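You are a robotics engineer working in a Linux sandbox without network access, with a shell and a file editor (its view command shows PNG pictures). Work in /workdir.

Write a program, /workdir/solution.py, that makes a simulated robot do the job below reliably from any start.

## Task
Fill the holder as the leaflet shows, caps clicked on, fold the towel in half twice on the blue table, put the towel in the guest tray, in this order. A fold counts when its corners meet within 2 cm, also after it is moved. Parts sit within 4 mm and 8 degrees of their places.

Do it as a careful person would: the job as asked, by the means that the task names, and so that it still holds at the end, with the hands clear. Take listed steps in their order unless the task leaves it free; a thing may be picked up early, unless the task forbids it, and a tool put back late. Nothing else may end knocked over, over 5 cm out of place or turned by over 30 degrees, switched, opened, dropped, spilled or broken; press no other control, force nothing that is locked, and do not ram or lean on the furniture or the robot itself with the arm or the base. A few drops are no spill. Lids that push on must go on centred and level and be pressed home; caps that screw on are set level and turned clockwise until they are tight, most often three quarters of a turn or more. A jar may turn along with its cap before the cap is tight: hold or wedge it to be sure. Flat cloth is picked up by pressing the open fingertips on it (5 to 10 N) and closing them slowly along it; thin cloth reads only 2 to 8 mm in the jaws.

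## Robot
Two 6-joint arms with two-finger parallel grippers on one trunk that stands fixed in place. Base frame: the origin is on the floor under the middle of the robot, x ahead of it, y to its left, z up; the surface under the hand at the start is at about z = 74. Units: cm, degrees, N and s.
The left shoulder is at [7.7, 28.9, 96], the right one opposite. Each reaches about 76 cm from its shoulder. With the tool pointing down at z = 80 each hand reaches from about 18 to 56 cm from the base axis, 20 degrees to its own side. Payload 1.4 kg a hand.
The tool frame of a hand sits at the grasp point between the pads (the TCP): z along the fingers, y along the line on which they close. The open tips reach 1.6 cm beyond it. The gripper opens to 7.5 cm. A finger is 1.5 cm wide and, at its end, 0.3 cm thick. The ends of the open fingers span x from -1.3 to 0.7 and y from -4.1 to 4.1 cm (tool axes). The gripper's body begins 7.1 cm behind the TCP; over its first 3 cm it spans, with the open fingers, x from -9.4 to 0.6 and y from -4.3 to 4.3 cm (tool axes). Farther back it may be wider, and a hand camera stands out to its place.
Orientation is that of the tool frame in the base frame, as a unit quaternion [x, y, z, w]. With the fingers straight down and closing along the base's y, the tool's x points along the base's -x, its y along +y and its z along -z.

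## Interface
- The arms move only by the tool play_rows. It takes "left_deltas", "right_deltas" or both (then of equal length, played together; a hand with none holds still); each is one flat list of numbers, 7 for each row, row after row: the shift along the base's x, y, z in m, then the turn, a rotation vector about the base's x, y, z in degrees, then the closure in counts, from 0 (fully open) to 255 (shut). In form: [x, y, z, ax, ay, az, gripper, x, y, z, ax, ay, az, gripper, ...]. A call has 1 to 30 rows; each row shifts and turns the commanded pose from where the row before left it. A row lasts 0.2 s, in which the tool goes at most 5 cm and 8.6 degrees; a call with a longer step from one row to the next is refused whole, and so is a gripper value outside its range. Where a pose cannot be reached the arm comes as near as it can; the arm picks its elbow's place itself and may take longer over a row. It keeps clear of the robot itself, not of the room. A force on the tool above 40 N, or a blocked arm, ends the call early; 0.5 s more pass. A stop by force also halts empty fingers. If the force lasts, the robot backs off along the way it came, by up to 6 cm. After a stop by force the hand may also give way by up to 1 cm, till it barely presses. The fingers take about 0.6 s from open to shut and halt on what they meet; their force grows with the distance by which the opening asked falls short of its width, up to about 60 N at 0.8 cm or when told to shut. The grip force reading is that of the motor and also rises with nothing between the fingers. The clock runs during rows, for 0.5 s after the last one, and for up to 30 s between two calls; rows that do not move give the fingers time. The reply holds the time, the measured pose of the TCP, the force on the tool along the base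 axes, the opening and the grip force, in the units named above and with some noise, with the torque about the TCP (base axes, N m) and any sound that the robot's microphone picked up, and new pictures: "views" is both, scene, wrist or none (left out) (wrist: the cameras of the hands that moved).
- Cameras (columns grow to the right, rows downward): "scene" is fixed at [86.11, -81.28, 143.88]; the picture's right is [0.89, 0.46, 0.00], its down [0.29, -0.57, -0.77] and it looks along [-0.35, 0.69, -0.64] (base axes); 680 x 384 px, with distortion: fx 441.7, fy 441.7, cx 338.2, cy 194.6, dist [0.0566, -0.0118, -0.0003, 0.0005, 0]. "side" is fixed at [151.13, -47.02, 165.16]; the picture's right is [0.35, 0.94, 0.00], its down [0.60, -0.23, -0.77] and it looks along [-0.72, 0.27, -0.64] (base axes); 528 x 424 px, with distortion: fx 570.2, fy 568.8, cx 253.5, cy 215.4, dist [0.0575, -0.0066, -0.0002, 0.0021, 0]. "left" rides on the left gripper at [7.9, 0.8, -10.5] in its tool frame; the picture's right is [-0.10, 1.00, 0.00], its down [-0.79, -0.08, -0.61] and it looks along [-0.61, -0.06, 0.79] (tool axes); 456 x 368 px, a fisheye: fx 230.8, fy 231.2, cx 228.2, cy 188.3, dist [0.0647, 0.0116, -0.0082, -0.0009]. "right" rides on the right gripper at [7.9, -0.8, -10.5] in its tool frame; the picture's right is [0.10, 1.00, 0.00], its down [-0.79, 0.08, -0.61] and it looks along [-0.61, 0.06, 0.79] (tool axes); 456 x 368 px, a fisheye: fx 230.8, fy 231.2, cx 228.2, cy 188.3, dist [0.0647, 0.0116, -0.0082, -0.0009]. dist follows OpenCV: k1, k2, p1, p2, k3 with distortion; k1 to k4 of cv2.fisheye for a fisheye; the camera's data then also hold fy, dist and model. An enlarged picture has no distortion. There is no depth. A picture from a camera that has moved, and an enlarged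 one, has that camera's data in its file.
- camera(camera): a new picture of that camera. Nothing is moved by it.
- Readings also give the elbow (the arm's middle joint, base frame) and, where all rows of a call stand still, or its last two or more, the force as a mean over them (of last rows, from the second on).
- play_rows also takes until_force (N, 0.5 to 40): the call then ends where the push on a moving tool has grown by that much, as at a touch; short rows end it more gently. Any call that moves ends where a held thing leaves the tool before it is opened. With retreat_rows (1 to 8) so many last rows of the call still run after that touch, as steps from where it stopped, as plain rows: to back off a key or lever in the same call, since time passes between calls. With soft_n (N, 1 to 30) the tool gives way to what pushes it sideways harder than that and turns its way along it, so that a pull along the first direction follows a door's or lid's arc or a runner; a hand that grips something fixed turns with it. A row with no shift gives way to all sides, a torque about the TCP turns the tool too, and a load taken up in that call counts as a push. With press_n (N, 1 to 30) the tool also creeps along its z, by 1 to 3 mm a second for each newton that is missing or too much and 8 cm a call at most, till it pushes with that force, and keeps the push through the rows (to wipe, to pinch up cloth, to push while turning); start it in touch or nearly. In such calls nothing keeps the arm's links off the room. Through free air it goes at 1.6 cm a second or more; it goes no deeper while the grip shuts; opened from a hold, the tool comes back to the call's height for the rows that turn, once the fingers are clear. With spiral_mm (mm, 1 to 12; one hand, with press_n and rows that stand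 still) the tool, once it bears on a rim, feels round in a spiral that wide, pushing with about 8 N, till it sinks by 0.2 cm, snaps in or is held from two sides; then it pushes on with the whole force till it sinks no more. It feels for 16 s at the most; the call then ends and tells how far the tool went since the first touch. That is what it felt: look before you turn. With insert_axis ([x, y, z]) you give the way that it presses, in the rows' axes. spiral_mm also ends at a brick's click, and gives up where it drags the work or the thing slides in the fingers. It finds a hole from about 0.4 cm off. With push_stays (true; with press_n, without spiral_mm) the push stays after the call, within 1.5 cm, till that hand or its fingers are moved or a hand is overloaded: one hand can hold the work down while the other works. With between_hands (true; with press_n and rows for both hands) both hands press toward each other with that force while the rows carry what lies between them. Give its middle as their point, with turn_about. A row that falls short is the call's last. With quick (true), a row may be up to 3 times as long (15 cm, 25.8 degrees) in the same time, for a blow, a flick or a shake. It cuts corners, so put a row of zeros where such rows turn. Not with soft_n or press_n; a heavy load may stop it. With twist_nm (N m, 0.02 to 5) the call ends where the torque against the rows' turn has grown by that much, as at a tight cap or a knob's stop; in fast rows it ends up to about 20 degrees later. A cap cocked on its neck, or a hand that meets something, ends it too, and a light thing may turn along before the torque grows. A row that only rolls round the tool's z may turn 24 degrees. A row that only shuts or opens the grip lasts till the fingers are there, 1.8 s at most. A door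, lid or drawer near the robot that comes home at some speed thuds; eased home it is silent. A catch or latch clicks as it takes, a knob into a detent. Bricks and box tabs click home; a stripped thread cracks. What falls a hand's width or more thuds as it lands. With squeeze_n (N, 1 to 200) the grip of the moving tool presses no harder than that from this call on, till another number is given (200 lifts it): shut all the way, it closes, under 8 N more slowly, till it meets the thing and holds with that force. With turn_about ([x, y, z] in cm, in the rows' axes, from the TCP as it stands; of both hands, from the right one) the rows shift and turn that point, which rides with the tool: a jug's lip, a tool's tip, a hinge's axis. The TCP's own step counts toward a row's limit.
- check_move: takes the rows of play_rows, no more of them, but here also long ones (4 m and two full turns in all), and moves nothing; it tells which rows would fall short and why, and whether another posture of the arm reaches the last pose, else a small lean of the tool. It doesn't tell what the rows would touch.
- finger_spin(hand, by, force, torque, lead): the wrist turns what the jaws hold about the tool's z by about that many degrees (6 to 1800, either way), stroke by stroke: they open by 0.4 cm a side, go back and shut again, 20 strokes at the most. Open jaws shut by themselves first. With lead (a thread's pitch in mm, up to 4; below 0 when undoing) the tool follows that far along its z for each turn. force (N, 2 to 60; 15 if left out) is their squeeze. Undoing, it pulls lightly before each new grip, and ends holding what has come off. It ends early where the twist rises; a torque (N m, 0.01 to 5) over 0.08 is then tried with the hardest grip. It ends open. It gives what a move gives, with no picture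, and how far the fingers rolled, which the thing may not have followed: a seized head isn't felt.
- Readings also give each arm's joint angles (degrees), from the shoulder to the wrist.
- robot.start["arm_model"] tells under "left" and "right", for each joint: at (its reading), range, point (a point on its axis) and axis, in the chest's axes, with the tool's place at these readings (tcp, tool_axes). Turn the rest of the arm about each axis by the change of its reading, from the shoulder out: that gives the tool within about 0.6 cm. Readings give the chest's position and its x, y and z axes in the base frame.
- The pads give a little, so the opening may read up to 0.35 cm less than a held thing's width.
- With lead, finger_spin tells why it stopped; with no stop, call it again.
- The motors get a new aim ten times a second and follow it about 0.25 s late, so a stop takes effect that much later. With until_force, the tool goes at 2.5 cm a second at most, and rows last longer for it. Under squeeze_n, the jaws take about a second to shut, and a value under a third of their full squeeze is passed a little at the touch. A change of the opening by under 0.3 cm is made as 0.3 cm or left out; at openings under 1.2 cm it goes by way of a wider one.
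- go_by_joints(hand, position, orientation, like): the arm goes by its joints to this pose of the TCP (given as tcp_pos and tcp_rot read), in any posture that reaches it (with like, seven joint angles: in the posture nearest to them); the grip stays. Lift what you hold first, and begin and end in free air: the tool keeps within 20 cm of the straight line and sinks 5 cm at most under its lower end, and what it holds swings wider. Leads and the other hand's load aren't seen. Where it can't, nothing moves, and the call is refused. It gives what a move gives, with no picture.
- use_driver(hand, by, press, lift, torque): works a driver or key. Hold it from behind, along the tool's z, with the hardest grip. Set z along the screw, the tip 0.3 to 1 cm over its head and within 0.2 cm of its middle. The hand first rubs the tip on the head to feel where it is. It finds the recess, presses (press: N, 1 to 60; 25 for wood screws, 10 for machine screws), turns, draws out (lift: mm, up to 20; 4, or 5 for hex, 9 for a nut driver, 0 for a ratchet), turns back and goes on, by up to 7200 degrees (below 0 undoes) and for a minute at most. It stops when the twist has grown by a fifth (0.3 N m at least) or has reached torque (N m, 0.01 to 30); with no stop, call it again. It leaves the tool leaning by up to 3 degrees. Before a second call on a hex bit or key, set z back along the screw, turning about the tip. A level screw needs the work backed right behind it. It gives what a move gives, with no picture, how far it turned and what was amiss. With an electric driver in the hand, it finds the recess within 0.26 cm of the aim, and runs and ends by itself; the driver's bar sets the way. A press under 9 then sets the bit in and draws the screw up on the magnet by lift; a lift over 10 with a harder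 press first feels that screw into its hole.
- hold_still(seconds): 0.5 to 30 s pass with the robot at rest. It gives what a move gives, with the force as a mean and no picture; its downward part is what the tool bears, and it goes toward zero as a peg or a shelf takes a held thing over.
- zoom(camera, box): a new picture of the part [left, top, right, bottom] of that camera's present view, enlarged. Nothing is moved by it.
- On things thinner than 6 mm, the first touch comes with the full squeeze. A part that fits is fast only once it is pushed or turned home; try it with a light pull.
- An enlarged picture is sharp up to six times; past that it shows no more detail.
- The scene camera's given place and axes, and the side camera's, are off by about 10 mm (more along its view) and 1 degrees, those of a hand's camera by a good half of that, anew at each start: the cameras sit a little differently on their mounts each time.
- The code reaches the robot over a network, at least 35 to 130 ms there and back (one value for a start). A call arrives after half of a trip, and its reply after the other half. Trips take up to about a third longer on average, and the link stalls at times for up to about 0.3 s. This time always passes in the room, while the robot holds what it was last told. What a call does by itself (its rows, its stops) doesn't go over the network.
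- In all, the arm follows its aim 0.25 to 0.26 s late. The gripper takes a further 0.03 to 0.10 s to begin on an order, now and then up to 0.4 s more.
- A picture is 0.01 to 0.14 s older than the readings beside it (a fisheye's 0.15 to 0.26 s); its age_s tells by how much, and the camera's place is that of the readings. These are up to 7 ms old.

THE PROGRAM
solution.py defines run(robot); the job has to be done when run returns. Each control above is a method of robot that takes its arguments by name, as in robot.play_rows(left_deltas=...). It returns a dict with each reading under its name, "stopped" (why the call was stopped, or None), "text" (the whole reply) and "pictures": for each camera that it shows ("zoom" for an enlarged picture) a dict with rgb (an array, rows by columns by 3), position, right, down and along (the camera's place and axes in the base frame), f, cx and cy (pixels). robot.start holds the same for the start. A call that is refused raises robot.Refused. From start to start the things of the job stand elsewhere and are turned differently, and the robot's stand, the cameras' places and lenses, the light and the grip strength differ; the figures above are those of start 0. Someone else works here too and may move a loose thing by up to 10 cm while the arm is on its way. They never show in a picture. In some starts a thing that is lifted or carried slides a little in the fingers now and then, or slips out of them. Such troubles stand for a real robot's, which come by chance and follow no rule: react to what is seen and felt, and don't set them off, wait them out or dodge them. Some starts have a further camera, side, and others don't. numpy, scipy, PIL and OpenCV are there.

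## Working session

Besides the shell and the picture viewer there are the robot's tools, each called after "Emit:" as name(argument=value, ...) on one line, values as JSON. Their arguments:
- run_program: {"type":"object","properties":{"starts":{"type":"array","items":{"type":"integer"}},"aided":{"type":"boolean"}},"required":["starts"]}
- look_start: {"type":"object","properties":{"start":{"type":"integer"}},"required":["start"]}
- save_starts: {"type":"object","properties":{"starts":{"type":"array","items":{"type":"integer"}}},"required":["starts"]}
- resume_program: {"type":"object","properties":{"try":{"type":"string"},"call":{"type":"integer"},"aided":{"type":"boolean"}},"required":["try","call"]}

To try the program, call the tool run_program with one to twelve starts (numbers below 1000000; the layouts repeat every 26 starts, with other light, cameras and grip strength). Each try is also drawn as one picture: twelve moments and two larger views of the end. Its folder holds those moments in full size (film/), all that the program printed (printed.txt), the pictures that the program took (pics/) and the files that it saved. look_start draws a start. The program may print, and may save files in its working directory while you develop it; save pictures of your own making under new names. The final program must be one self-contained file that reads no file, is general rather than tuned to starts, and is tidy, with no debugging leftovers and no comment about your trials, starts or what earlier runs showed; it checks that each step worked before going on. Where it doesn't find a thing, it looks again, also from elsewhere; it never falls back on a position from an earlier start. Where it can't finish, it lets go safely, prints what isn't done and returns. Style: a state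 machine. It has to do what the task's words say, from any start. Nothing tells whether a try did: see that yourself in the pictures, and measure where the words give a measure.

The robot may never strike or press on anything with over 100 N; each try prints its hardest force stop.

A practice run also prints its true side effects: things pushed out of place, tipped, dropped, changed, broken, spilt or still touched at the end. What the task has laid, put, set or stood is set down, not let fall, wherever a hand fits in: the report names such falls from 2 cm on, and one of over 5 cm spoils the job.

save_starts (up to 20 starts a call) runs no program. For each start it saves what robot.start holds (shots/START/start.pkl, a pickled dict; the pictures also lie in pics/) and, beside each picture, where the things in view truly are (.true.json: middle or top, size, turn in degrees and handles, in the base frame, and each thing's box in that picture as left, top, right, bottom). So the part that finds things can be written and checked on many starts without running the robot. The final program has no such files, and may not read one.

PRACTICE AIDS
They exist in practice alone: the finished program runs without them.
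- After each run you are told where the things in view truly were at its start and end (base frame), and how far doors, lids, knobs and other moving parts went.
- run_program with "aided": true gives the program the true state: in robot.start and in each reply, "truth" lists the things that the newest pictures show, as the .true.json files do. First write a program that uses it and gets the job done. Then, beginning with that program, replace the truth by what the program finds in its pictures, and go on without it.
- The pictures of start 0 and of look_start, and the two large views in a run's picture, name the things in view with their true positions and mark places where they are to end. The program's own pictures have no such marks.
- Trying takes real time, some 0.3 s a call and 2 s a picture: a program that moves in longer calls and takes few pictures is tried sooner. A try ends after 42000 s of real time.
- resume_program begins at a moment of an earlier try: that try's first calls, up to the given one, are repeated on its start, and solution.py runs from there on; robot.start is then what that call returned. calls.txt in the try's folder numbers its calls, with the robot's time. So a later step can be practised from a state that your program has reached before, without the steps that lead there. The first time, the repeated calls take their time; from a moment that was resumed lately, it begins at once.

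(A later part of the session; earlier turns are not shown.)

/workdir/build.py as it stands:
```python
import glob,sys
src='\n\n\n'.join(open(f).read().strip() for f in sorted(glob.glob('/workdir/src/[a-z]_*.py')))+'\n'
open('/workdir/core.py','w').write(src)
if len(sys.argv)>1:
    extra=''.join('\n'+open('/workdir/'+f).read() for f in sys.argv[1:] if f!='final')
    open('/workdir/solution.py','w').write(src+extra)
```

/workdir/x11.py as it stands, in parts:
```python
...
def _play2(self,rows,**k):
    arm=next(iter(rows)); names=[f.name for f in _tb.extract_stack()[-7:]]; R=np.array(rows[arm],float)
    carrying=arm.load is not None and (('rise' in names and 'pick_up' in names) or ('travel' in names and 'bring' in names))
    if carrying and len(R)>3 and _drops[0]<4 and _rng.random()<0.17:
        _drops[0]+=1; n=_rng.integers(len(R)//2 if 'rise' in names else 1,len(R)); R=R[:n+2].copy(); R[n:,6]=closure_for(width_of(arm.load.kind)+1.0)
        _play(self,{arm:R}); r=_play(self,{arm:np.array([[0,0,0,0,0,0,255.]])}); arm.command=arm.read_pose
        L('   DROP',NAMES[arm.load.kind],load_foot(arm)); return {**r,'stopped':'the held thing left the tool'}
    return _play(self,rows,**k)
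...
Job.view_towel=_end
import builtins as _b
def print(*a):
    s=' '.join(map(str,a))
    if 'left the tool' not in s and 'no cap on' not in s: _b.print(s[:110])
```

Emit:
run_program(starts=[400,401,402,403,404,405,406,407,408,409], aided=true)

```text
start 400: the program crashed; ended at 0 s after 0 calls; force stops 0; side effects: none; picture: runs/140_start400/film.png
truly, at the start (base frame, cm): mini shampoo bottle middle [45.1, 30.0, 77.6], turned 141.0 degrees; mini hair oil bottle middle [50.9, 25.2, 77.6], turned -102.0 degrees; mini body wash bottle middle [31.4, 12.1, 77.6], turned -39.0 degrees; mini lotion bottle middle [30.9, 5.8, 77.6], turned 87.0 degrees; talc shaker middle [38.8, 17.5, 77.3], turned 5.0 degrees; bottle cap middle [46.8, 38.3, 74.8], turned 135.0 degrees; bottle cap middle [45.4, 21.2, 74.8], turned 160.0 degrees; bottle cap middle [54.0, 31.1, 74.8], turned 13.0 degrees; bottle cap middle [26.1, 20.1, 74.8], turned 174.0 degrees; towel middle [45.5, -6.1, 76.2], its own corners [[44.8, 3.4, 74.3], [41.6, -10.1, 74.3], [39.7, -9.8, 77.0], [52.7, 3.5, 74.3]], 22% lying open; blue table top [59.0, -2.0, 74.0], turned -90.0 degrees; tray top [50.7, -39.1, 74.5], turned -67.0 degrees; bottle holder middle [57.5, -2.0, 75.2], turned -90.0 degrees; guest tray middle [50.7, -39.1, 75.4], turned -67.0 degrees; leaflet middle [73.8, 1.8, 87.3], turned -84.0 degrees
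truly, at the end (base frame, cm): mini shampoo bottle middle [45.1, 30.0, 77.6], turned 141.0 degrees; mini hair oil bottle middle [50.9, 25.2, 77.6], turned -102.0 degrees; mini body wash bottle middle [31.4, 12.1, 77.6], turned -39.0 degrees; mini lotion bottle middle [30.9, 5.8, 77.6], turned 87.0 degrees; talc shaker middle [38.8, 17.5, 77.3], turned 5.0 degrees; bottle cap middle [46.8, 38.3, 74.8], turned 135.0 degrees; bottle cap middle [45.4, 21.2, 74.8], turned 160.0 degrees; bottle cap middle [54.0, 31.1, 74.8], turned 13.0 degrees; bottle cap middle [26.1, 20.1, 74.8], turned 174.0 degrees; towel middle [45.5, -6.1, 76.2], its own corners [[44.8, 3.4, 74.3], [41.6, -10.1, 74.3], [39.7, -9.8, 77.0], [52.7, 3.5, 74.3]], 22% lying open; blue table top [59.0, -2.0, 74.0], turned -90.0 degrees; tray top [50.7, -39.1, 74.5], turned -67.0 degrees; bottle holder middle [57.5, -2.0, 75.2], turned -90.0 degrees; guest tray middle [50.7, -39.1, 75.4], turned -67.0 degrees; leaflet middle [73.8, 1.8, 87.3], turned -84.0 degrees
Traceback (most recent call last):
  File "solution.py", line 3235, in run
    try: main(robot)
         ~~~~^^^^^^^
  File "solution.py", line 3232, in main
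    job.work(state)
    ~~~~~~~~^^^^^^^
  File "solution.py", line 3152, in work
    state = getattr(self, state)()
  File "solution.py", line 3224, in g
    L('==',name,'call',ncall(),'real %.0f'%(_tm.time()-_T0)); _snap(self,name)
    ~^^^^^^^^^^^^^^^^^^^^^^^^^^^^^^^^^^^^^^^^^^^^^^^^^^^^^^^
  File "solution.py", line 3167, in L
    print(*a,file=_LOG); _LOG.flush()
    ~~~~~^^^^^^^^^^^^^^
TypeError: print() got an unexpected keyword argument 'file'

During handling of the above exception, another exception occurred:

Traceback (most recent call last):
  File "solution.py", line 3236, in run
    except Exception: L(_tb.format_exc()); print(_tb.format_exc().splitlines()[-1])
                      ~^^^^^^^^^^^^^^^^^^
  File "solution.py", line 3167, in L
    print(*a,file=_LOG); _LOG.flush()
    ~~~~~^^^^^^^^^^^^^^
TypeError: print() got an unexpected keyword argument 'file'

start 401: the program crashed; ended at 0 s after 0 calls; force stops 0; side effects: none; picture: runs/140_start401/film.png
truly, at the start (base frame, cm): mini shampoo bottle middle [47.9, 29.6, 77.6], turned 35.0 degrees; mini hair oil bottle middle [30.9, 48.5, 77.6], turned -173.0 degrees; mini body wash bottle middle [33.0, 16.1, 77.6], turned -88.0 degrees; mini lotion bottle middle [41.9, 19.9, 77.6], turned -124.0 degrees; talc shaker middle [26.8, 23.8, 77.3], turned 107.0 degrees; bottle cap middle [20.0, 22.1, 74.8], turned 82.0 degrees; bottle cap middle [34.2, 7.4, 74.8], turned 52.0 degrees; bottle cap middle [36.5, 33.7, 74.8], turned -138.0 degrees; bottle cap middle [22.1, 8.8, 74.8], turned -66.0 degrees; towel middle [50.9, -0.7, 76.3], its own corners [[44.9, 6.8, 74.3], [49.6, -5.6, 74.3], [50.2, -9.4, 78.6], [51.9, 12.0, 74.5]], 24% lying open; blue table top [60.8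, 15.6, 74.0], turned -45.0 degrees; tray top [74.5, -20.1, 74.5], turned -36.0 degrees; bottle holder middle [59.8, 14.5, 75.2], turned -45.0 degrees
truly, at the end (base frame, cm): mini shampoo bottle middle [47.9, 29.6, 77.6], turned 35.0 degrees; mini hair oil bottle middle [30.9, 48.5, 77.6], turned -173.0 degrees; mini body wash bottle middle [33.0, 16.1, 77.6], turned -88.0 degrees; mini lotion bottle middle [41.9, 19.9, 77.6], turned -124.0 degrees; talc shaker middle [26.8, 23.8, 77.3], turned 107.0 degrees; bottle cap middle [20.0, 22.1, 74.8], turned 82.0 degrees; bottle cap middle [34.2, 7.4, 74.8], turned 52.0 degrees; bottle cap middle [36.5, 33.7, 74.8], turned -138.0 degrees; bottle cap middle [22.1, 8.8, 74.8], turned -66.0 degrees; towel middle [50.9, -0.7, 76.3], its own corners [[44.9, 6.8, 74.3], [49.6, -5.6, 74.3], [50.2, -9.4, 78.6], [51.9, 12.0, 74.5]], 24% lying open; blue table top [60.8, 15.6, 74.0], turned -45.0 degrees; tray top [74.5, -20.1, 74.5], turned -36.0 degrees; bottle holder middle [59.8, 14.5, 75.2], turned -45.0 degrees
Traceback (most recent call last):
  File "solution.py", line 3235, in run
    try: main(robot)
         ~~~~^^^^^^^
  File "solution.py", line 3232, in main
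    job.work(state)
    ~~~~~~~~^^^^^^^
  File "solution.py", line 3152, in work
    state = getattr(self, state)()
  File "solution.py", line 3224, in g
    L('==',name,'call',ncall(),'real %.0f'%(_tm.time()-_T0)); _snap(self,name)
    ~^^^^^^^^^^^^^^^^^^^^^^^^^^^^^^^^^^^^^^^^^^^^^^^^^^^^^^^
  File "solution.py", line 3167, in L
    print(*a,file=_LOG); _LOG.flush()
    ~~~~~^^^^^^^^^^^^^^
TypeError: print() got an unexpected keyword argument 'file'

During handling of the above exception, another exception occurred:

Traceback (most recent call last):
  File "solution.py", line 3236, in run
    except Exception: L(_tb.format_exc()); print(_tb.format_exc().splitlines()[-1])
                      ~^^^^^^^^^^^^^^^^^^
  File "solution.py", line 3167, in L
    print(*a,file=_LOG); _LOG.flush()
    ~~~~~^^^^^^^^^^^^^^
TypeError: print() got an unexpected keyword argument 'file'

start 402: the program crashed; ended at 0 s after 0 calls; force stops 0; side effects: none; picture: runs/140_start402/film.png
truly, at the start (base frame, cm): mini shampoo bottle middle [34.0, 12.3, 77.6], turned -83.0 degrees; mini hair oil bottle middle [62.5, 10.0, 77.6], turned -25.0 degrees; mini body wash bottle middle [35.3, 3.7, 77.6], turned -104.0 degrees; mini lotion bottle middle [36.1, 24.2, 77.6], turned 137.0 degrees; talc shaker middle [65.4, 26.3, 77.3], turned -29.0 degrees; bottle cap middle [44.5, 16.1, 74.8], turned -129.0 degrees; bottle cap middle [39.1, 11.9, 74.8], turned -66.0 degrees; bottle cap middle [45.8, 22.8, 74.8], turned -29.0 degrees; bottle cap middle [51.4, 7.2, 74.8], turned 155.0 degrees; towel middle [40.3, -18.8, 76.5], its own corners [[37.4, -9.5, 74.3], [36.5, -22.6, 74.3], [43.6, -33.7, 77.6], [44.5, -9.0, 74.3]], 25% lying open; blue table top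 [59.0, -12.0, 74.0], turned -90.0 degrees; tray top [55.1, -38.5, 74.5], turned -92.0 degrees; bottle holder middle [57.5, -12.0, 75.2], turned -90.0 degrees; guest tray middle [55.1, -38.5, 75.4], turned -92.0 degrees
truly, at the end (base frame, cm): mini shampoo bottle middle [34.0, 12.3, 77.6], turned -83.0 degrees; mini hair oil bottle middle [62.5, 10.0, 77.6], turned -25.0 degrees; mini body wash bottle middle [35.3, 3.7, 77.6], turned -104.0 degrees; mini lotion bottle middle [36.1, 24.2, 77.6], turned 137.0 degrees; talc shaker middle [65.4, 26.3, 77.3], turned -29.0 degrees; bottle cap middle [44.5, 16.1, 74.8], turned -129.0 degrees; bottle cap middle [39.1, 11.9, 74.8], turned -66.0 degrees; bottle cap middle [45.8, 22.8, 74.8], turned -29.0 degrees; bottle cap middle [51.4, 7.2, 74.8], turned 155.0 degrees; towel middle [40.3, -18.8, 76.5], its own corners [[37.4, -9.5, 74.3], [36.5, -22.6, 74.3], [43.6, -33.7, 77.6], [44.5, -9.0, 74.3]], 25% lying open; blue table top [59.0, -12.0, 74.0], turned -90.0 degrees; tray top [55.1, -38.5, 74.5], turned -92.0 degrees; bottle holder middle [57.5, -12.0, 75.2], turned -90.0 degrees; guest tray middle [55.1, -38.5, 75.4], turned -92.0 degrees
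Traceback (most recent call last):
  File "solution.py", line 3235, in run
    try: main(robot)
         ~~~~^^^^^^^
  File "solution.py", line 3232, in main
    job.work(state)
    ~~~~~~~~^^^^^^^
  File "solution.py", line 3152, in work
    state = getattr(self, state)()
  File "solution.py", line 3224, in g
    L('==',name,'call',ncall(),'real %.0f'%(_tm.time()-_T0)); _snap(self,name)
    ~^^^^^^^^^^^^^^^^^^^^^^^^^^^^^^^^^^^^^^^^^^^^^^^^^^^^^^^
  File "solution.py", line 3167, in L
    print(*a,file=_LOG); _LOG.flush()
    ~~~~~^^^^^^^^^^^^^^
TypeError: print() got an unexpected keyword argument 'file'

During handling of the above exception, another exception occurred:

Traceback (most recent call last):
  File "solution.py", line 3236, in run
    except Exception: L(_tb.format_exc()); print(_tb.format_exc().splitlines()[-1])
                      ~^^^^^^^^^^^^^^^^^^
  File "solution.py", line 3167, in L
    print(*a,file=_LOG); _LOG.flush()
    ~~~~~^^^^^^^^^^^^^^
TypeError: print() got an unexpected keyword argument 'file'

start 403: the program crashed; ended at 0 s after 0 calls; force stops 0; side effects: none; picture: runs/140_start403/film.png
truly, at the start (base frame, cm): mini shampoo bottle middle [29.2, 9.9, 77.6], turned -143.0 degrees; mini hair oil bottle middle [67.8, 36.6, 77.6], turned -171.0 degrees; mini body wash bottle middle [41.6, 23.2, 77.6], turned 97.0 degrees; mini lotion bottle middle [28.3, 2.5, 77.6], turned 175.0 degrees; talc shaker middle [69.7, 23.1, 77.3], turned 28.0 degrees; bottle cap middle [45.6, 40.3, 74.8], turned -46.0 degrees; bottle cap middle [51.0, 15.9, 74.8], turned -170.0 degrees; bottle cap middle [41.7, 15.7, 74.8], turned 22.0 degrees; bottle cap middle [59.0, 36.2, 74.8], turned -175.0 degrees; towel middle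 [43.6, -4.3, 76.4], its own corners [[44.4, 5.5, 74.3], [39.3, -7.0, 74.3], [37.1, -9.8, 78.2], [52.0, 4.8, 74.5]], 23% lying open; blue table top [59.0, -2.0, 74.0], turned -90.0 degrees; tray top [44.9, -40.8, 74.5], turned -78.0 degrees; bottle holder middle [57.5, -2.0, 75.2], turned -90.0 degrees; guest tray middle [44.9, -40.8, 75.4], turned -78.0 degrees
truly, at the end (base frame, cm): mini shampoo bottle middle [29.2, 9.9, 77.6], turned -143.0 degrees; mini hair oil bottle middle [67.8, 36.6, 77.6], turned -171.0 degrees; mini body wash bottle middle [41.6, 23.2, 77.6], turned 97.0 degrees; mini lotion bottle middle [28.3, 2.5, 77.6], turned 175.0 degrees; talc shaker middle [69.7, 23.1, 77.3], turned 28.0 degrees; bottle cap middle [45.6, 40.3, 74.8], turned -46.0 degrees; bottle cap middle [51.0, 15.9, 74.8], turned -170.0 degrees; bottle cap middle [41.7, 15.7, 74.8], turned 22.0 degrees; bottle cap middle [59.0, 36.2, 74.8], turned -175.0 degrees; towel middle [43.6, -4.3, 76.4], its own corners [[44.4, 5.5, 74.3], [39.3, -7.0, 74.3], [37.1, -9.8, 78.2], [52.0, 4.8, 74.5]], 23% lying open; blue table top [59.0, -2.0, 74.0], turned -90.0 degrees; tray top [44.9, -40.8, 74.5], turned -78.0 degrees; bottle holder middle [57.5, -2.0, 75.2], turned -90.0 degrees; guest tray middle [44.9, -40.8, 75.4], turned -78.0 degrees
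Traceback (most recent call last):
  File "solution.py", line 3235, in run
    try: main(robot)
         ~~~~^^^^^^^
  File "solution.py", line 3232, in main
    job.work(state)
    ~~~~~~~~^^^^^^^
  File "solution.py", line 3152, in work
    state = getattr(self, state)()
  File "solution.py", line 3224, in g
    L('==',name,'call',ncall(),'real %.0f'%(_tm.time()-_T0)); _snap(self,name)
    ~^^^^^^^^^^^^^^^^^^^^^^^^^^^^^^^^^^^^^^^^^^^^^^^^^^^^^^^
  File "solution.py", line 3167, in L
    print(*a,file=_LOG); _LOG.flush()
    ~~~~~^^^^^^^^^^^^^^
TypeError: print() got an unexpected keyword argument 'file'

During handling of the above exception, another exception occurred:

Traceback (most recent call last):
  File "solution.py", line 3236, in run
    except Exception: L(_tb.format_exc()); print(_tb.format_exc().splitlines()[-1])
                      ~^^^^^^^^^^^^^^^^^^
  File "solution.py", line 3167, in L
    print(*a,file=_LOG); _LOG.flush()
    ~~~~~^^^^^^^^^^^^^^
TypeError: print() got an unexpected keyword argument 'file'

start 404: the program crashed; ended at 0 s after 0 calls; force stops 0; side effects: none; picture: runs/140_start404/film.png
truly, at the start (base frame, cm): mini shampoo bottle middle [27.7, 39.6, 77.6], turned -158.0 degrees; mini hair oil bottle middle [48.3, 37.6, 77.6], turned -18.0 degrees; mini body wash bottle middle [41.7, 7.4, 77.6], turned -41.0 degrees; mini lotion bottle middle [32.0, 12.6, 77.6], turned -174.0 degrees; talc shaker middle [25.2, 16.3, 77.3], turned -10.0 degrees; bottle cap middle [46.6, 18.0, 74.8], turned 155.0 degrees; bottle cap middle [34.0, 34.0, 74.8], turned 42.0 degrees; bottle cap middle [55.6, 29.2, 74.8], turned -54.0 degrees; bottle cap middle [44.5, 12.4, 74.8], turned 121.0 degrees; towel middle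 [55.9, -8.3, 76.6], its own corners [[47.1, -3.5, 74.3], [54.9, -13.5, 74.3], [64.2, -21.2, 75.6], [52.9, 2.6, 74.3]], 24% lying open; blue table top [64.3, 12.0, 74.0], turned -45.0 degrees; tray top [74.2, -25.5, 74.5], turned -43.0 degrees; bottle holder middle [63.3, 11.0, 75.2], turned -45.0 degrees
truly, at the end (base frame, cm): mini shampoo bottle middle [27.7, 39.6, 77.6], turned -158.0 degrees; mini hair oil bottle middle [48.3, 37.6, 77.6], turned -18.0 degrees; mini body wash bottle middle [41.7, 7.4, 77.6], turned -41.0 degrees; mini lotion bottle middle [32.0, 12.6, 77.6], turned -174.0 degrees; talc shaker middle [25.2, 16.3, 77.3], turned -10.0 degrees; bottle cap middle [46.6, 18.0, 74.8], turned 155.0 degrees; bottle cap middle [34.0, 34.0, 74.8], turned 42.0 degrees; bottle cap middle [55.6, 29.2, 74.8], turned -54.0 degrees; bottle cap middle [44.5, 12.4, 74.8], turned 121.0 degrees; towel middle [55.9, -8.3, 76.6], its own corners [[47.1, -3.5, 74.3], [54.9, -13.5, 74.3], [64.2, -21.2, 75.6], [52.9, 2.6, 74.3]], 24% lying open; blue table top [64.3, 12.0, 74.0], turned -45.0 degrees; tray top [74.2, -25.5, 74.5], turned -43.0 degrees; bottle holder middle [63.3, 11.0, 75.2], turned -45.0 degrees
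Traceback (most recent call last):
  File "solution.py", line 3235, in run
    try: main(robot)
         ~~~~^^^^^^^
  File "solution.py", line 3232, in main
    job.work(state)
    ~~~~~~~~^^^^^^^
  File "solution.py", line 3152, in work
    state = getattr(self, state)()
  File "solution.py", line 3224, in g
    L('==',name,'call',ncall(),'real %.0f'%(_tm.time()-_T0)); _snap(self,name)
    ~^^^^^^^^^^^^^^^^^^^^^^^^^^^^^^^^^^^^^^^^^^^^^^^^^^^^^^^
  File "solution.py", line 3167, in L
    print(*a,file=_LOG); _LOG.flush()
    ~~~~~^^^^^^^^^^^^^^
TypeError: print() got an unexpected keyword argument 'file'

During handling of the above exception, another exception occurred:

Traceback (most recent call last):
  File "solution.py", line 3236, in run
    except Exception: L(_tb.format_exc()); print(_tb.format_exc().splitlines()[-1])
                      ~^^^^^^^^^^^^^^^^^^
  File "solution.py", line 3167, in L
    print(*a,file=_LOG); _LOG.flush()
    ~~~~~^^^^^^^^^^^^^^
TypeError: print() got an unexpected keyword argument 'file'

start 405: the program crashed; ended at 0 s after 0 calls; force stops 0; side effects: none; picture: runs/140_start405/film.png
truly, at the start (base frame, cm): mini shampoo bottle middle [31.3, 43.8, 77.6], turned -105.0 degrees; mini hair oil bottle middle [42.3, 14.3, 77.6], turned 137.0 degrees; mini body wash bottle middle [40.9, 28.9, 77.6], turned -115.0 degrees; mini lotion bottle middle [41.5, 38.5, 77.6], turned 151.0 degrees; talc shaker middle [27.2, 3.1, 77.3], turned -128.0 degrees; bottle cap middle [22.5, 15.8, 74.8], turned -12.0 degrees; bottle cap middle [24.1, 36.1, 74.8], turned 29.0 degrees; bottle cap middle [28.5, 22.2, 74.8], turned 178.0 degrees; bottle cap middle [37.4, 18.2, 74.8], turned -105.0 degrees; towel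 middle [50.1, -5.7, 76.2], its own corners [[42.2, -0.4, 74.3], [50.7, -11.1, 74.3], [51.4, -14.2, 77.0], [46.1, 6.0, 74.4]], 23% lying open; blue table top [57.3, 12.0, 74.0], turned -45.0 degrees; tray top [72.4, -21.5, 74.5], turned -36.0 degrees; bottle holder middle [56.2, 11.0, 75.2], turned -45.0 degrees; leaflet middle [73.4, 21.3, 87.3], turned -52.0 degrees
truly, at the end (base frame, cm): mini shampoo bottle middle [31.3, 43.8, 77.6], turned -105.0 degrees; mini hair oil bottle middle [42.3, 14.3, 77.6], turned 137.0 degrees; mini body wash bottle middle [40.9, 28.9, 77.6], turned -115.0 degrees; mini lotion bottle middle [41.5, 38.5, 77.6], turned 151.0 degrees; talc shaker middle [27.2, 3.1, 77.3], turned -128.0 degrees; bottle cap middle [22.5, 15.8, 74.8], turned -12.0 degrees; bottle cap middle [24.1, 36.1, 74.8], turned 29.0 degrees; bottle cap middle [28.5, 22.2, 74.8], turned 178.0 degrees; bottle cap middle [37.4, 18.2, 74.8], turned -105.0 degrees; towel middle [50.1, -5.7, 76.2], its own corners [[42.2, -0.4, 74.3], [50.7, -11.1, 74.3], [51.4, -14.2, 77.0], [46.1, 6.0, 74.4]], 23% lying open; blue table top [57.3, 12.0, 74.0], turned -45.0 degrees; tray top [72.4, -21.5, 74.5], turned -36.0 degrees; bottle holder middle [56.2, 11.0, 75.2], turned -45.0 degrees; leaflet middle [73.4, 21.3, 87.3], turned -52.0 degrees
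Traceback (most recent call last):
  File "solution.py", line 3235, in run
    try: main(robot)
         ~~~~^^^^^^^
  File "solution.py", line 3232, in main
    job.work(state)
    ~~~~~~~~^^^^^^^
  File "solution.py", line 3152, in work
    state = getattr(self, state)()
  File "solution.py", line 3224, in g
    L('==',name,'call',ncall(),'real %.0f'%(_tm.time()-_T0)); _snap(self,name)
    ~^^^^^^^^^^^^^^^^^^^^^^^^^^^^^^^^^^^^^^^^^^^^^^^^^^^^^^^
  File "solution.py", line 3167, in L
    print(*a,file=_LOG); _LOG.flush()
    ~~~~~^^^^^^^^^^^^^^
TypeError: print() got an unexpected keyword argument 'file'

During handling of the above exception, another exception occurred:

Traceback (most recent call last):
  File "solution.py", line 3236, in run
    except Exception: L(_tb.format_exc()); print(_tb.format_exc().splitlines()[-1])
                      ~^^^^^^^^^^^^^^^^^^
  File "solution.py", line 3167, in L
    print(*a,file=_LOG); _LOG.flush()
    ~~~~~^^^^^^^^^^^^^^
TypeError: print() got an unexpected keyword argument 'file'

start 406: the program crashed; ended at 0 s after 0 calls; force stops 0; side effects: none; picture: runs/140_start406/film.png
truly, at the start (base frame, cm): mini shampoo bottle middle [36.3, -7.2, 77.6], turned 46.0 degrees; mini hair oil bottle middle [21.5, 8.5, 77.6], turned 44.0 degrees; mini body wash bottle middle [27.3, 11.8, 77.6], turned -112.0 degrees; mini lotion bottle middle [49.8, 18.4, 77.6], turned -54.0 degrees; talc shaker middle [50.9, 29.9, 77.3], turned 132.0 degrees; bottle cap middle [42.7, 35.5, 74.8], turned 35.0 degrees; bottle cap middle [31.3, 40.8, 74.8], turned 17.0 degrees; bottle cap middle [30.2, 0.8, 74.8], turned -6.0 degrees; bottle cap middle [50.4, 7.9, 74.8], turned -76.0 degrees; towel middle [57.3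, -15.8, 76.4], its own corners [[51.0, -8.3, 74.3], [56.1, -20.8, 74.3], [56.6, -24.3, 78.3], [57.0, -3.5, 74.5]], 23% lying open; blue table top [64.3, 4.9, 74.0], turned -45.0 degrees; tray top [76.8, -30.0, 74.5], turned -45.0 degrees; bottle holder middle [63.3, 3.9, 75.2], turned -45.0 degrees
truly, at the end (base frame, cm): mini shampoo bottle middle [36.3, -7.2, 77.6], turned 46.0 degrees; mini hair oil bottle middle [21.5, 8.5, 77.6], turned 44.0 degrees; mini body wash bottle middle [27.3, 11.8, 77.6], turned -112.0 degrees; mini lotion bottle middle [49.8, 18.4, 77.6], turned -54.0 degrees; talc shaker middle [50.9, 29.9, 77.3], turned 132.0 degrees; bottle cap middle [42.7, 35.5, 74.8], turned 35.0 degrees; bottle cap middle [31.3, 40.8, 74.8], turned 17.0 degrees; bottle cap middle [30.2, 0.8, 74.8], turned -6.0 degrees; bottle cap middle [50.4, 7.9, 74.8], turned -76.0 degrees; towel middle [57.3, -15.8, 76.4], its own corners [[51.0, -8.3, 74.3], [56.1, -20.8, 74.3], [56.6, -24.3, 78.3], [57.0, -3.5, 74.5]], 23% lying open; blue table top [64.3, 4.9, 74.0], turned -45.0 degrees; tray top [76.8, -30.0, 74.5], turned -45.0 degrees; bottle holder middle [63.3, 3.9, 75.2], turned -45.0 degrees
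Traceback (most recent call last):
  File "solution.py", line 3235, in run
    try: main(robot)
         ~~~~^^^^^^^
  File "solution.py", line 3232, in main
    job.work(state)
    ~~~~~~~~^^^^^^^
  File "solution.py", line 3152, in work
    state = getattr(self, state)()
  File "solution.py", line 3224, in g
    L('==',name,'call',ncall(),'real %.0f'%(_tm.time()-_T0)); _snap(self,name)
    ~^^^^^^^^^^^^^^^^^^^^^^^^^^^^^^^^^^^^^^^^^^^^^^^^^^^^^^^
  File "solution.py", line 3167, in L
    print(*a,file=_LOG); _LOG.flush()
    ~~~~~^^^^^^^^^^^^^^
TypeError: print() got an unexpected keyword argument 'file'

During handling of the above exception, another exception occurred:

Traceback (most recent call last):
  File "solution.py", line 3236, in run
    except Exception: L(_tb.format_exc()); print(_tb.format_exc().splitlines()[-1])
                      ~^^^^^^^^^^^^^^^^^^
  File "solution.py", line 3167, in L
    print(*a,file=_LOG); _LOG.flush()
    ~~~~~^^^^^^^^^^^^^^
TypeError: print() got an unexpected keyword argument 'file'

start 407: the program crashed; ended at 0 s after 0 calls; force stops 0; side effects: none; picture: runs/140_start407/film.png
truly, at the start (base frame, cm): mini shampoo bottle middle [45.6, 26.2, 77.6], turned 104.0 degrees; mini hair oil bottle middle [33.6, 12.4, 77.6], turned 99.0 degrees; mini body wash bottle middle [39.8, 14.4, 77.6], turned 143.0 degrees; mini lotion bottle middle [29.6, 17.2, 77.6], turned 110.0 degrees; talc shaker middle [31.3, -4.7, 77.3], turned -177.0 degrees; bottle cap middle [44.2, 32.6, 74.8], turned -167.0 degrees; bottle cap middle [28.1, 2.0, 74.8], turned -37.0 degrees; bottle cap middle [22.1, 14.7, 74.8], turned -79.0 degrees; bottle cap middle [33.8, 32.1, 74.8], turned -70.0 degrees; towel middle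 [45.2, -6.6, 76.3], its own corners [[36.7, -0.6, 74.3], [45.4, -11.9, 74.3], [47.1, -16.8, 75.6], [41.1, 5.1, 74.3]], 23% lying open; blue table top [57.3, 12.0, 74.0], turned -45.0 degrees; tray top [72.6, -26.6, 74.5], turned -19.0 degrees; bottle holder middle [56.2, 11.0, 75.2], turned -45.0 degrees; leaflet middle [65.1, 33.0, 87.3], turned -51.0 degrees
truly, at the end (base frame, cm): mini shampoo bottle middle [45.6, 26.2, 77.6], turned 104.0 degrees; mini hair oil bottle middle [33.6, 12.4, 77.6], turned 99.0 degrees; mini body wash bottle middle [39.8, 14.4, 77.6], turned 143.0 degrees; mini lotion bottle middle [29.6, 17.2, 77.6], turned 110.0 degrees; talc shaker middle [31.3, -4.7, 77.3], turned -177.0 degrees; bottle cap middle [44.2, 32.6, 74.8], turned -167.0 degrees; bottle cap middle [28.1, 2.0, 74.8], turned -37.0 degrees; bottle cap middle [22.1, 14.7, 74.8], turned -79.0 degrees; bottle cap middle [33.8, 32.1, 74.8], turned -70.0 degrees; towel middle [45.2, -6.6, 76.3], its own corners [[36.7, -0.6, 74.3], [45.4, -11.9, 74.3], [47.1, -16.8, 75.6], [41.1, 5.1, 74.3]], 23% lying open; blue table top [57.3, 12.0, 74.0], turned -45.0 degrees; tray top [72.6, -26.6, 74.5], turned -19.0 degrees; bottle holder middle [56.2, 11.0, 75.2], turned -45.0 degrees; leaflet middle [65.1, 33.0, 87.3], turned -51.0 degrees
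Traceback (most recent call last):
  File "solution.py", line 3235, in run
    try: main(robot)
         ~~~~^^^^^^^
  File "solution.py", line 3232, in main
    job.work(state)
    ~~~~~~~~^^^^^^^
  File "solution.py", line 3152, in work
    state = getattr(self, state)()
  File "solution.py", line 3224, in g
    L('==',name,'call',ncall(),'real %.0f'%(_tm.time()-_T0)); _snap(self,name)
    ~^^^^^^^^^^^^^^^^^^^^^^^^^^^^^^^^^^^^^^^^^^^^^^^^^^^^^^^
  File "solution.py", line 3167, in L
    print(*a,file=_LOG); _LOG.flush()
    ~~~~~^^^^^^^^^^^^^^
TypeError: print() got an unexpected keyword argument 'file'

During handling of the above exception, another exception occurred:

Traceback (most recent call last):
  File "solution.py", line 3236, in run
    except Exception: L(_tb.format_exc()); print(_tb.format_exc().splitlines()[-1])
                      ~^^^^^^^^^^^^^^^^^^
  File "solution.py", line 3167, in L
    print(*a,file=_LOG); _LOG.flush()
    ~~~~~^^^^^^^^^^^^^^
TypeError: print() got an unexpected keyword argument 'file'

start 408: the program crashed; ended at 0 s after 0 calls; force stops 0; side effects: none; picture: runs/140_start408/film.png
truly, at the start (base frame, cm): mini shampoo bottle middle [40.0, 35.9, 77.6], turned -53.0 degrees; mini hair oil bottle middle [18.2, 33.6, 77.6], turned 150.0 degrees; mini body wash bottle middle [32.5, 33.8, 77.6], turned -35.0 degrees; mini lotion bottle middle [32.7, 43.8, 77.6], turned 28.0 degrees; talc shaker middle [23.7, 18.9, 77.3], turned 108.0 degrees; bottle cap middle [54.5, 48.9, 74.8], turned -144.0 degrees; bottle cap middle [35.9, 27.9, 74.8], turned -83.0 degrees; bottle cap middle [43.9, 27.7, 74.8], turned 75.0 degrees; bottle cap middle [29.4, 20.6, 74.8], turned -170.0 degrees; towel middle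 [34.2, -0.6, 76.3], its own corners [[34.0, 9.2, 74.3], [30.2, -4.1, 74.3], [30.7, -13.4, 77.0], [42.0, 9.0, 74.3]], 22% lying open; blue table top [49.0, 8.0, 74.0], turned -90.0 degrees; tray top [36.7, -27.9, 74.5], turned -117.0 degrees; guest tray middle [36.7, -27.9, 75.4], turned -117.0 degrees; bottle holder middle [47.5, 8.0, 75.2], turned -90.0 degrees; leaflet middle [68.3, 17.6, 87.3], turned -81.0 degrees
truly, at the end (base frame, cm): mini shampoo bottle middle [40.0, 35.9, 77.6], turned -53.0 degrees; mini hair oil bottle middle [18.2, 33.6, 77.6], turned 150.0 degrees; mini body wash bottle middle [32.5, 33.8, 77.6], turned -35.0 degrees; mini lotion bottle middle [32.7, 43.8, 77.6], turned 28.0 degrees; talc shaker middle [23.7, 18.9, 77.3], turned 108.0 degrees; bottle cap middle [54.5, 48.9, 74.8], turned -144.0 degrees; bottle cap middle [35.9, 27.9, 74.8], turned -83.0 degrees; bottle cap middle [43.9, 27.7, 74.8], turned 75.0 degrees; bottle cap middle [29.4, 20.6, 74.8], turned -170.0 degrees; towel middle [34.2, -0.6, 76.3], its own corners [[34.0, 9.2, 74.3], [30.2, -4.1, 74.3], [30.7, -13.4, 77.0], [42.0, 9.0, 74.3]], 22% lying open; blue table top [49.0, 8.0, 74.0], turned -90.0 degrees; tray top [36.7, -27.9, 74.5], turned -117.0 degrees; guest tray middle [36.7, -27.9, 75.4], turned -117.0 degrees; bottle holder middle [47.5, 8.0, 75.2], turned -90.0 degrees; leaflet middle [68.3, 17.6, 87.3], turned -81.0 degrees
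Traceback (most recent call last):
  File "solution.py", line 3235, in run
    try: main(robot)
         ~~~~^^^^^^^
  File "solution.py", line 3232, in main
    job.work(state)
    ~~~~~~~~^^^^^^^
  File "solution.py", line 3152, in work
    state = getattr(self, state)()
  File "solution.py", line 3224, in g
    L('==',name,'call',ncall(),'real %.0f'%(_tm.time()-_T0)); _snap(self,name)
    ~^^^^^^^^^^^^^^^^^^^^^^^^^^^^^^^^^^^^^^^^^^^^^^^^^^^^^^^
  File "solution.py", line 3167, in L
    print(*a,file=_LOG); _LOG.flush()
    ~~~~~^^^^^^^^^^^^^^
TypeError: print() got an unexpected keyword argument 'file'

During handling of the above exception, another exception occurred:

Traceback (most recent call last):
  File "solution.py", line 3236, in run
    except Exception: L(_tb.format_exc()); print(_tb.format_exc().splitlines()[-1])
                      ~^^^^^^^^^^^^^^^^^^
  File "solution.py", line 3167, in L
    print(*a,file=_LOG); _LOG.flush()
    ~~~~~^^^^^^^^^^^^^^
TypeError: print() got an unexpected keyword argument 'file'

start 409: the program crashed; ended at 0 s after 0 calls; force stops 0; side effects: none; picture: runs/140_start409/film.png
truly, at the start (base frame, cm): mini shampoo bottle middle [38.2, 21.0, 77.6], turned 176.0 degrees; mini hair oil bottle middle [31.6, 27.9, 77.6], turned 53.0 degrees; mini body wash bottle middle [38.9, 13.9, 77.6], turned 165.0 degrees; mini lotion bottle middle [45.4, 1.2, 77.6], turned 135.0 degrees; talc shaker middle [25.4, 0.7, 77.3], turned -65.0 degrees; bottle cap middle [44.8, 38.9, 74.8], turned -68.0 degrees; bottle cap middle [53.7, 31.5, 74.8], turned -56.0 degrees; bottle cap middle [39.9, 4.5, 74.8], turned -173.0 degrees; bottle cap middle [48.1, 17.1, 74.8], turned 27.0 degrees; towel middle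 [36.4, -15.7, 76.4], its own corners [[36.6, -6.3, 74.3], [31.8, -19.5, 74.3], [31.2, -15.8, 79.2], [45.1, -7.5, 74.3]], 21% lying open; blue table top [54.0, -7.0, 74.0], turned -90.0 degrees; tray top [39.1, -34.6, 74.5], turned -94.0 degrees; bottle holder middle [52.5, -7.0, 75.2], turned -90.0 degrees; guest tray middle [39.1, -34.6, 75.4], turned -94.0 degrees; leaflet middle [73.7, -8.8, 87.3], turned -94.0 degrees
truly, at the end (base frame, cm): mini shampoo bottle middle [38.2, 21.0, 77.6], turned 176.0 degrees; mini hair oil bottle middle [31.6, 27.9, 77.6], turned 53.0 degrees; mini body wash bottle middle [38.9, 13.9, 77.6], turned 165.0 degrees; mini lotion bottle middle [45.4, 1.2, 77.6], turned 135.0 degrees; talc shaker middle [25.4, 0.7, 77.3], turned -65.0 degrees; bottle cap middle [44.8, 38.9, 74.8], turned -68.0 degrees; bottle cap middle [53.7, 31.5, 74.8], turned -56.0 degrees; bottle cap middle [39.9, 4.5, 74.8], turned -173.0 degrees; bottle cap middle [48.1, 17.1, 74.8], turned 27.0 degrees; towel middle [36.4, -15.7, 76.4], its own corners [[36.6, -6.3, 74.3], [31.8, -19.5, 74.3], [31.2, -15.8, 79.2], [45.1, -7.5, 74.3]], 21% lying open; blue table top [54.0, -7.0, 74.0], turned -90.0 degrees; tray top [39.1, -34.6, 74.5], turned -94.0 degrees; bottle holder middle [52.5, -7.0, 75.2], turned -90.0 degrees; guest tray middle [39.1, -34.6, 75.4], turned -94.0 degrees; leaflet middle [73.7, -8.8, 87.3], turned -94.0 degrees
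Traceback (most recent call last):
  File "solution.py", line 3235, in run
    try: main(robot)
         ~~~~^^^^^^^
  File "solution.py", line 3232, in main
    job.work(state)
    ~~~~~~~~^^^^^^^
  File "solution.py", line 3152, in work
    state = getattr(self, state)()
  File "solution.py", line 3224, in g
    L('==',name,'call',ncall(),'real %.0f'%(_tm.time()-_T0)); _snap(self,name)
    ~^^^^^^^^^^^^^^^^^^^^^^^^^^^^^^^^^^^^^^^^^^^^^^^^^^^^^^^
  File "solution.py", line 3167, in L
    print(*a,file=_LOG); _LOG.flush()
    ~~~~~^^^^^^^^^^^^^^
TypeError: print() got an unexpected keyword argument 'file'

During handling of the above exception, another exception occurred:

Traceback (most recent call last):
  File "solution.py", line 3236, in run
    except Exception: L(_tb.format_exc()); print(_tb.format_exc().splitlines()[-1])
                      ~^^^^^^^^^^^^^^^^^^
  File "solution.py", line 3167, in L
    print(*a,file=_LOG); _LOG.flush()
    ~~~~~^^^^^^^^^^^^^^
TypeError: print() got an unexpected keyword argument 'file'
```

```bash
cd /workdir && python - <<'EOF'
s=open('x11.py').read(); s=s[:s.index('import builtins')].replace("'the held thing left the tool'","'left the tool'"); open('x11.py','w').write(s)
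EOF
python build.py dev.py x11.py; tail -14 solution.py | cut -c1-150; python -c "
import runpy,os; os.chdir('/tmp'); g=runpy.run_path('/workdir/solution.py'); print('ok')"; rm -rf runs/140_*
```

```text
_rng=np.random.default_rng(_START); _drops=[0]
_play=Link.play
def _play2(self,rows,**k):
    arm=next(iter(rows)); names=[f.name for f in _tb.extract_stack()[-7:]]; R=np.array(rows[arm],float)
    carrying=arm.load is not None and (('rise' in names and 'pick_up' in names) or ('travel' in names and 'bring' in names))
    if carrying and len(R)>3 and _drops[0]<4 and _rng.random()<0.17:
        _drops[0]+=1; n=_rng.integers(len(R)//2 if 'rise' in names else 1,len(R)); R=R[:n+2].copy(); R[n:,6]=closure_for(width_of(arm.load.kind)+1.0)
        _play(self,{arm:R}); r=_play(self,{arm:np.array([[0,0,0,0,0,0,255.]])}); arm.command=arm.read_pose
        L('   DROP',NAMES[arm.load.kind],load_foot(arm)); return {**r,'stopped':'left the tool'}
    return _play(self,rows,**k)
Link.play=_play2
def _end(self):
    self.withdraw(); print('END drops',_drops[0],'picks',self.picks)
Job.view_towel=_end
ok
```

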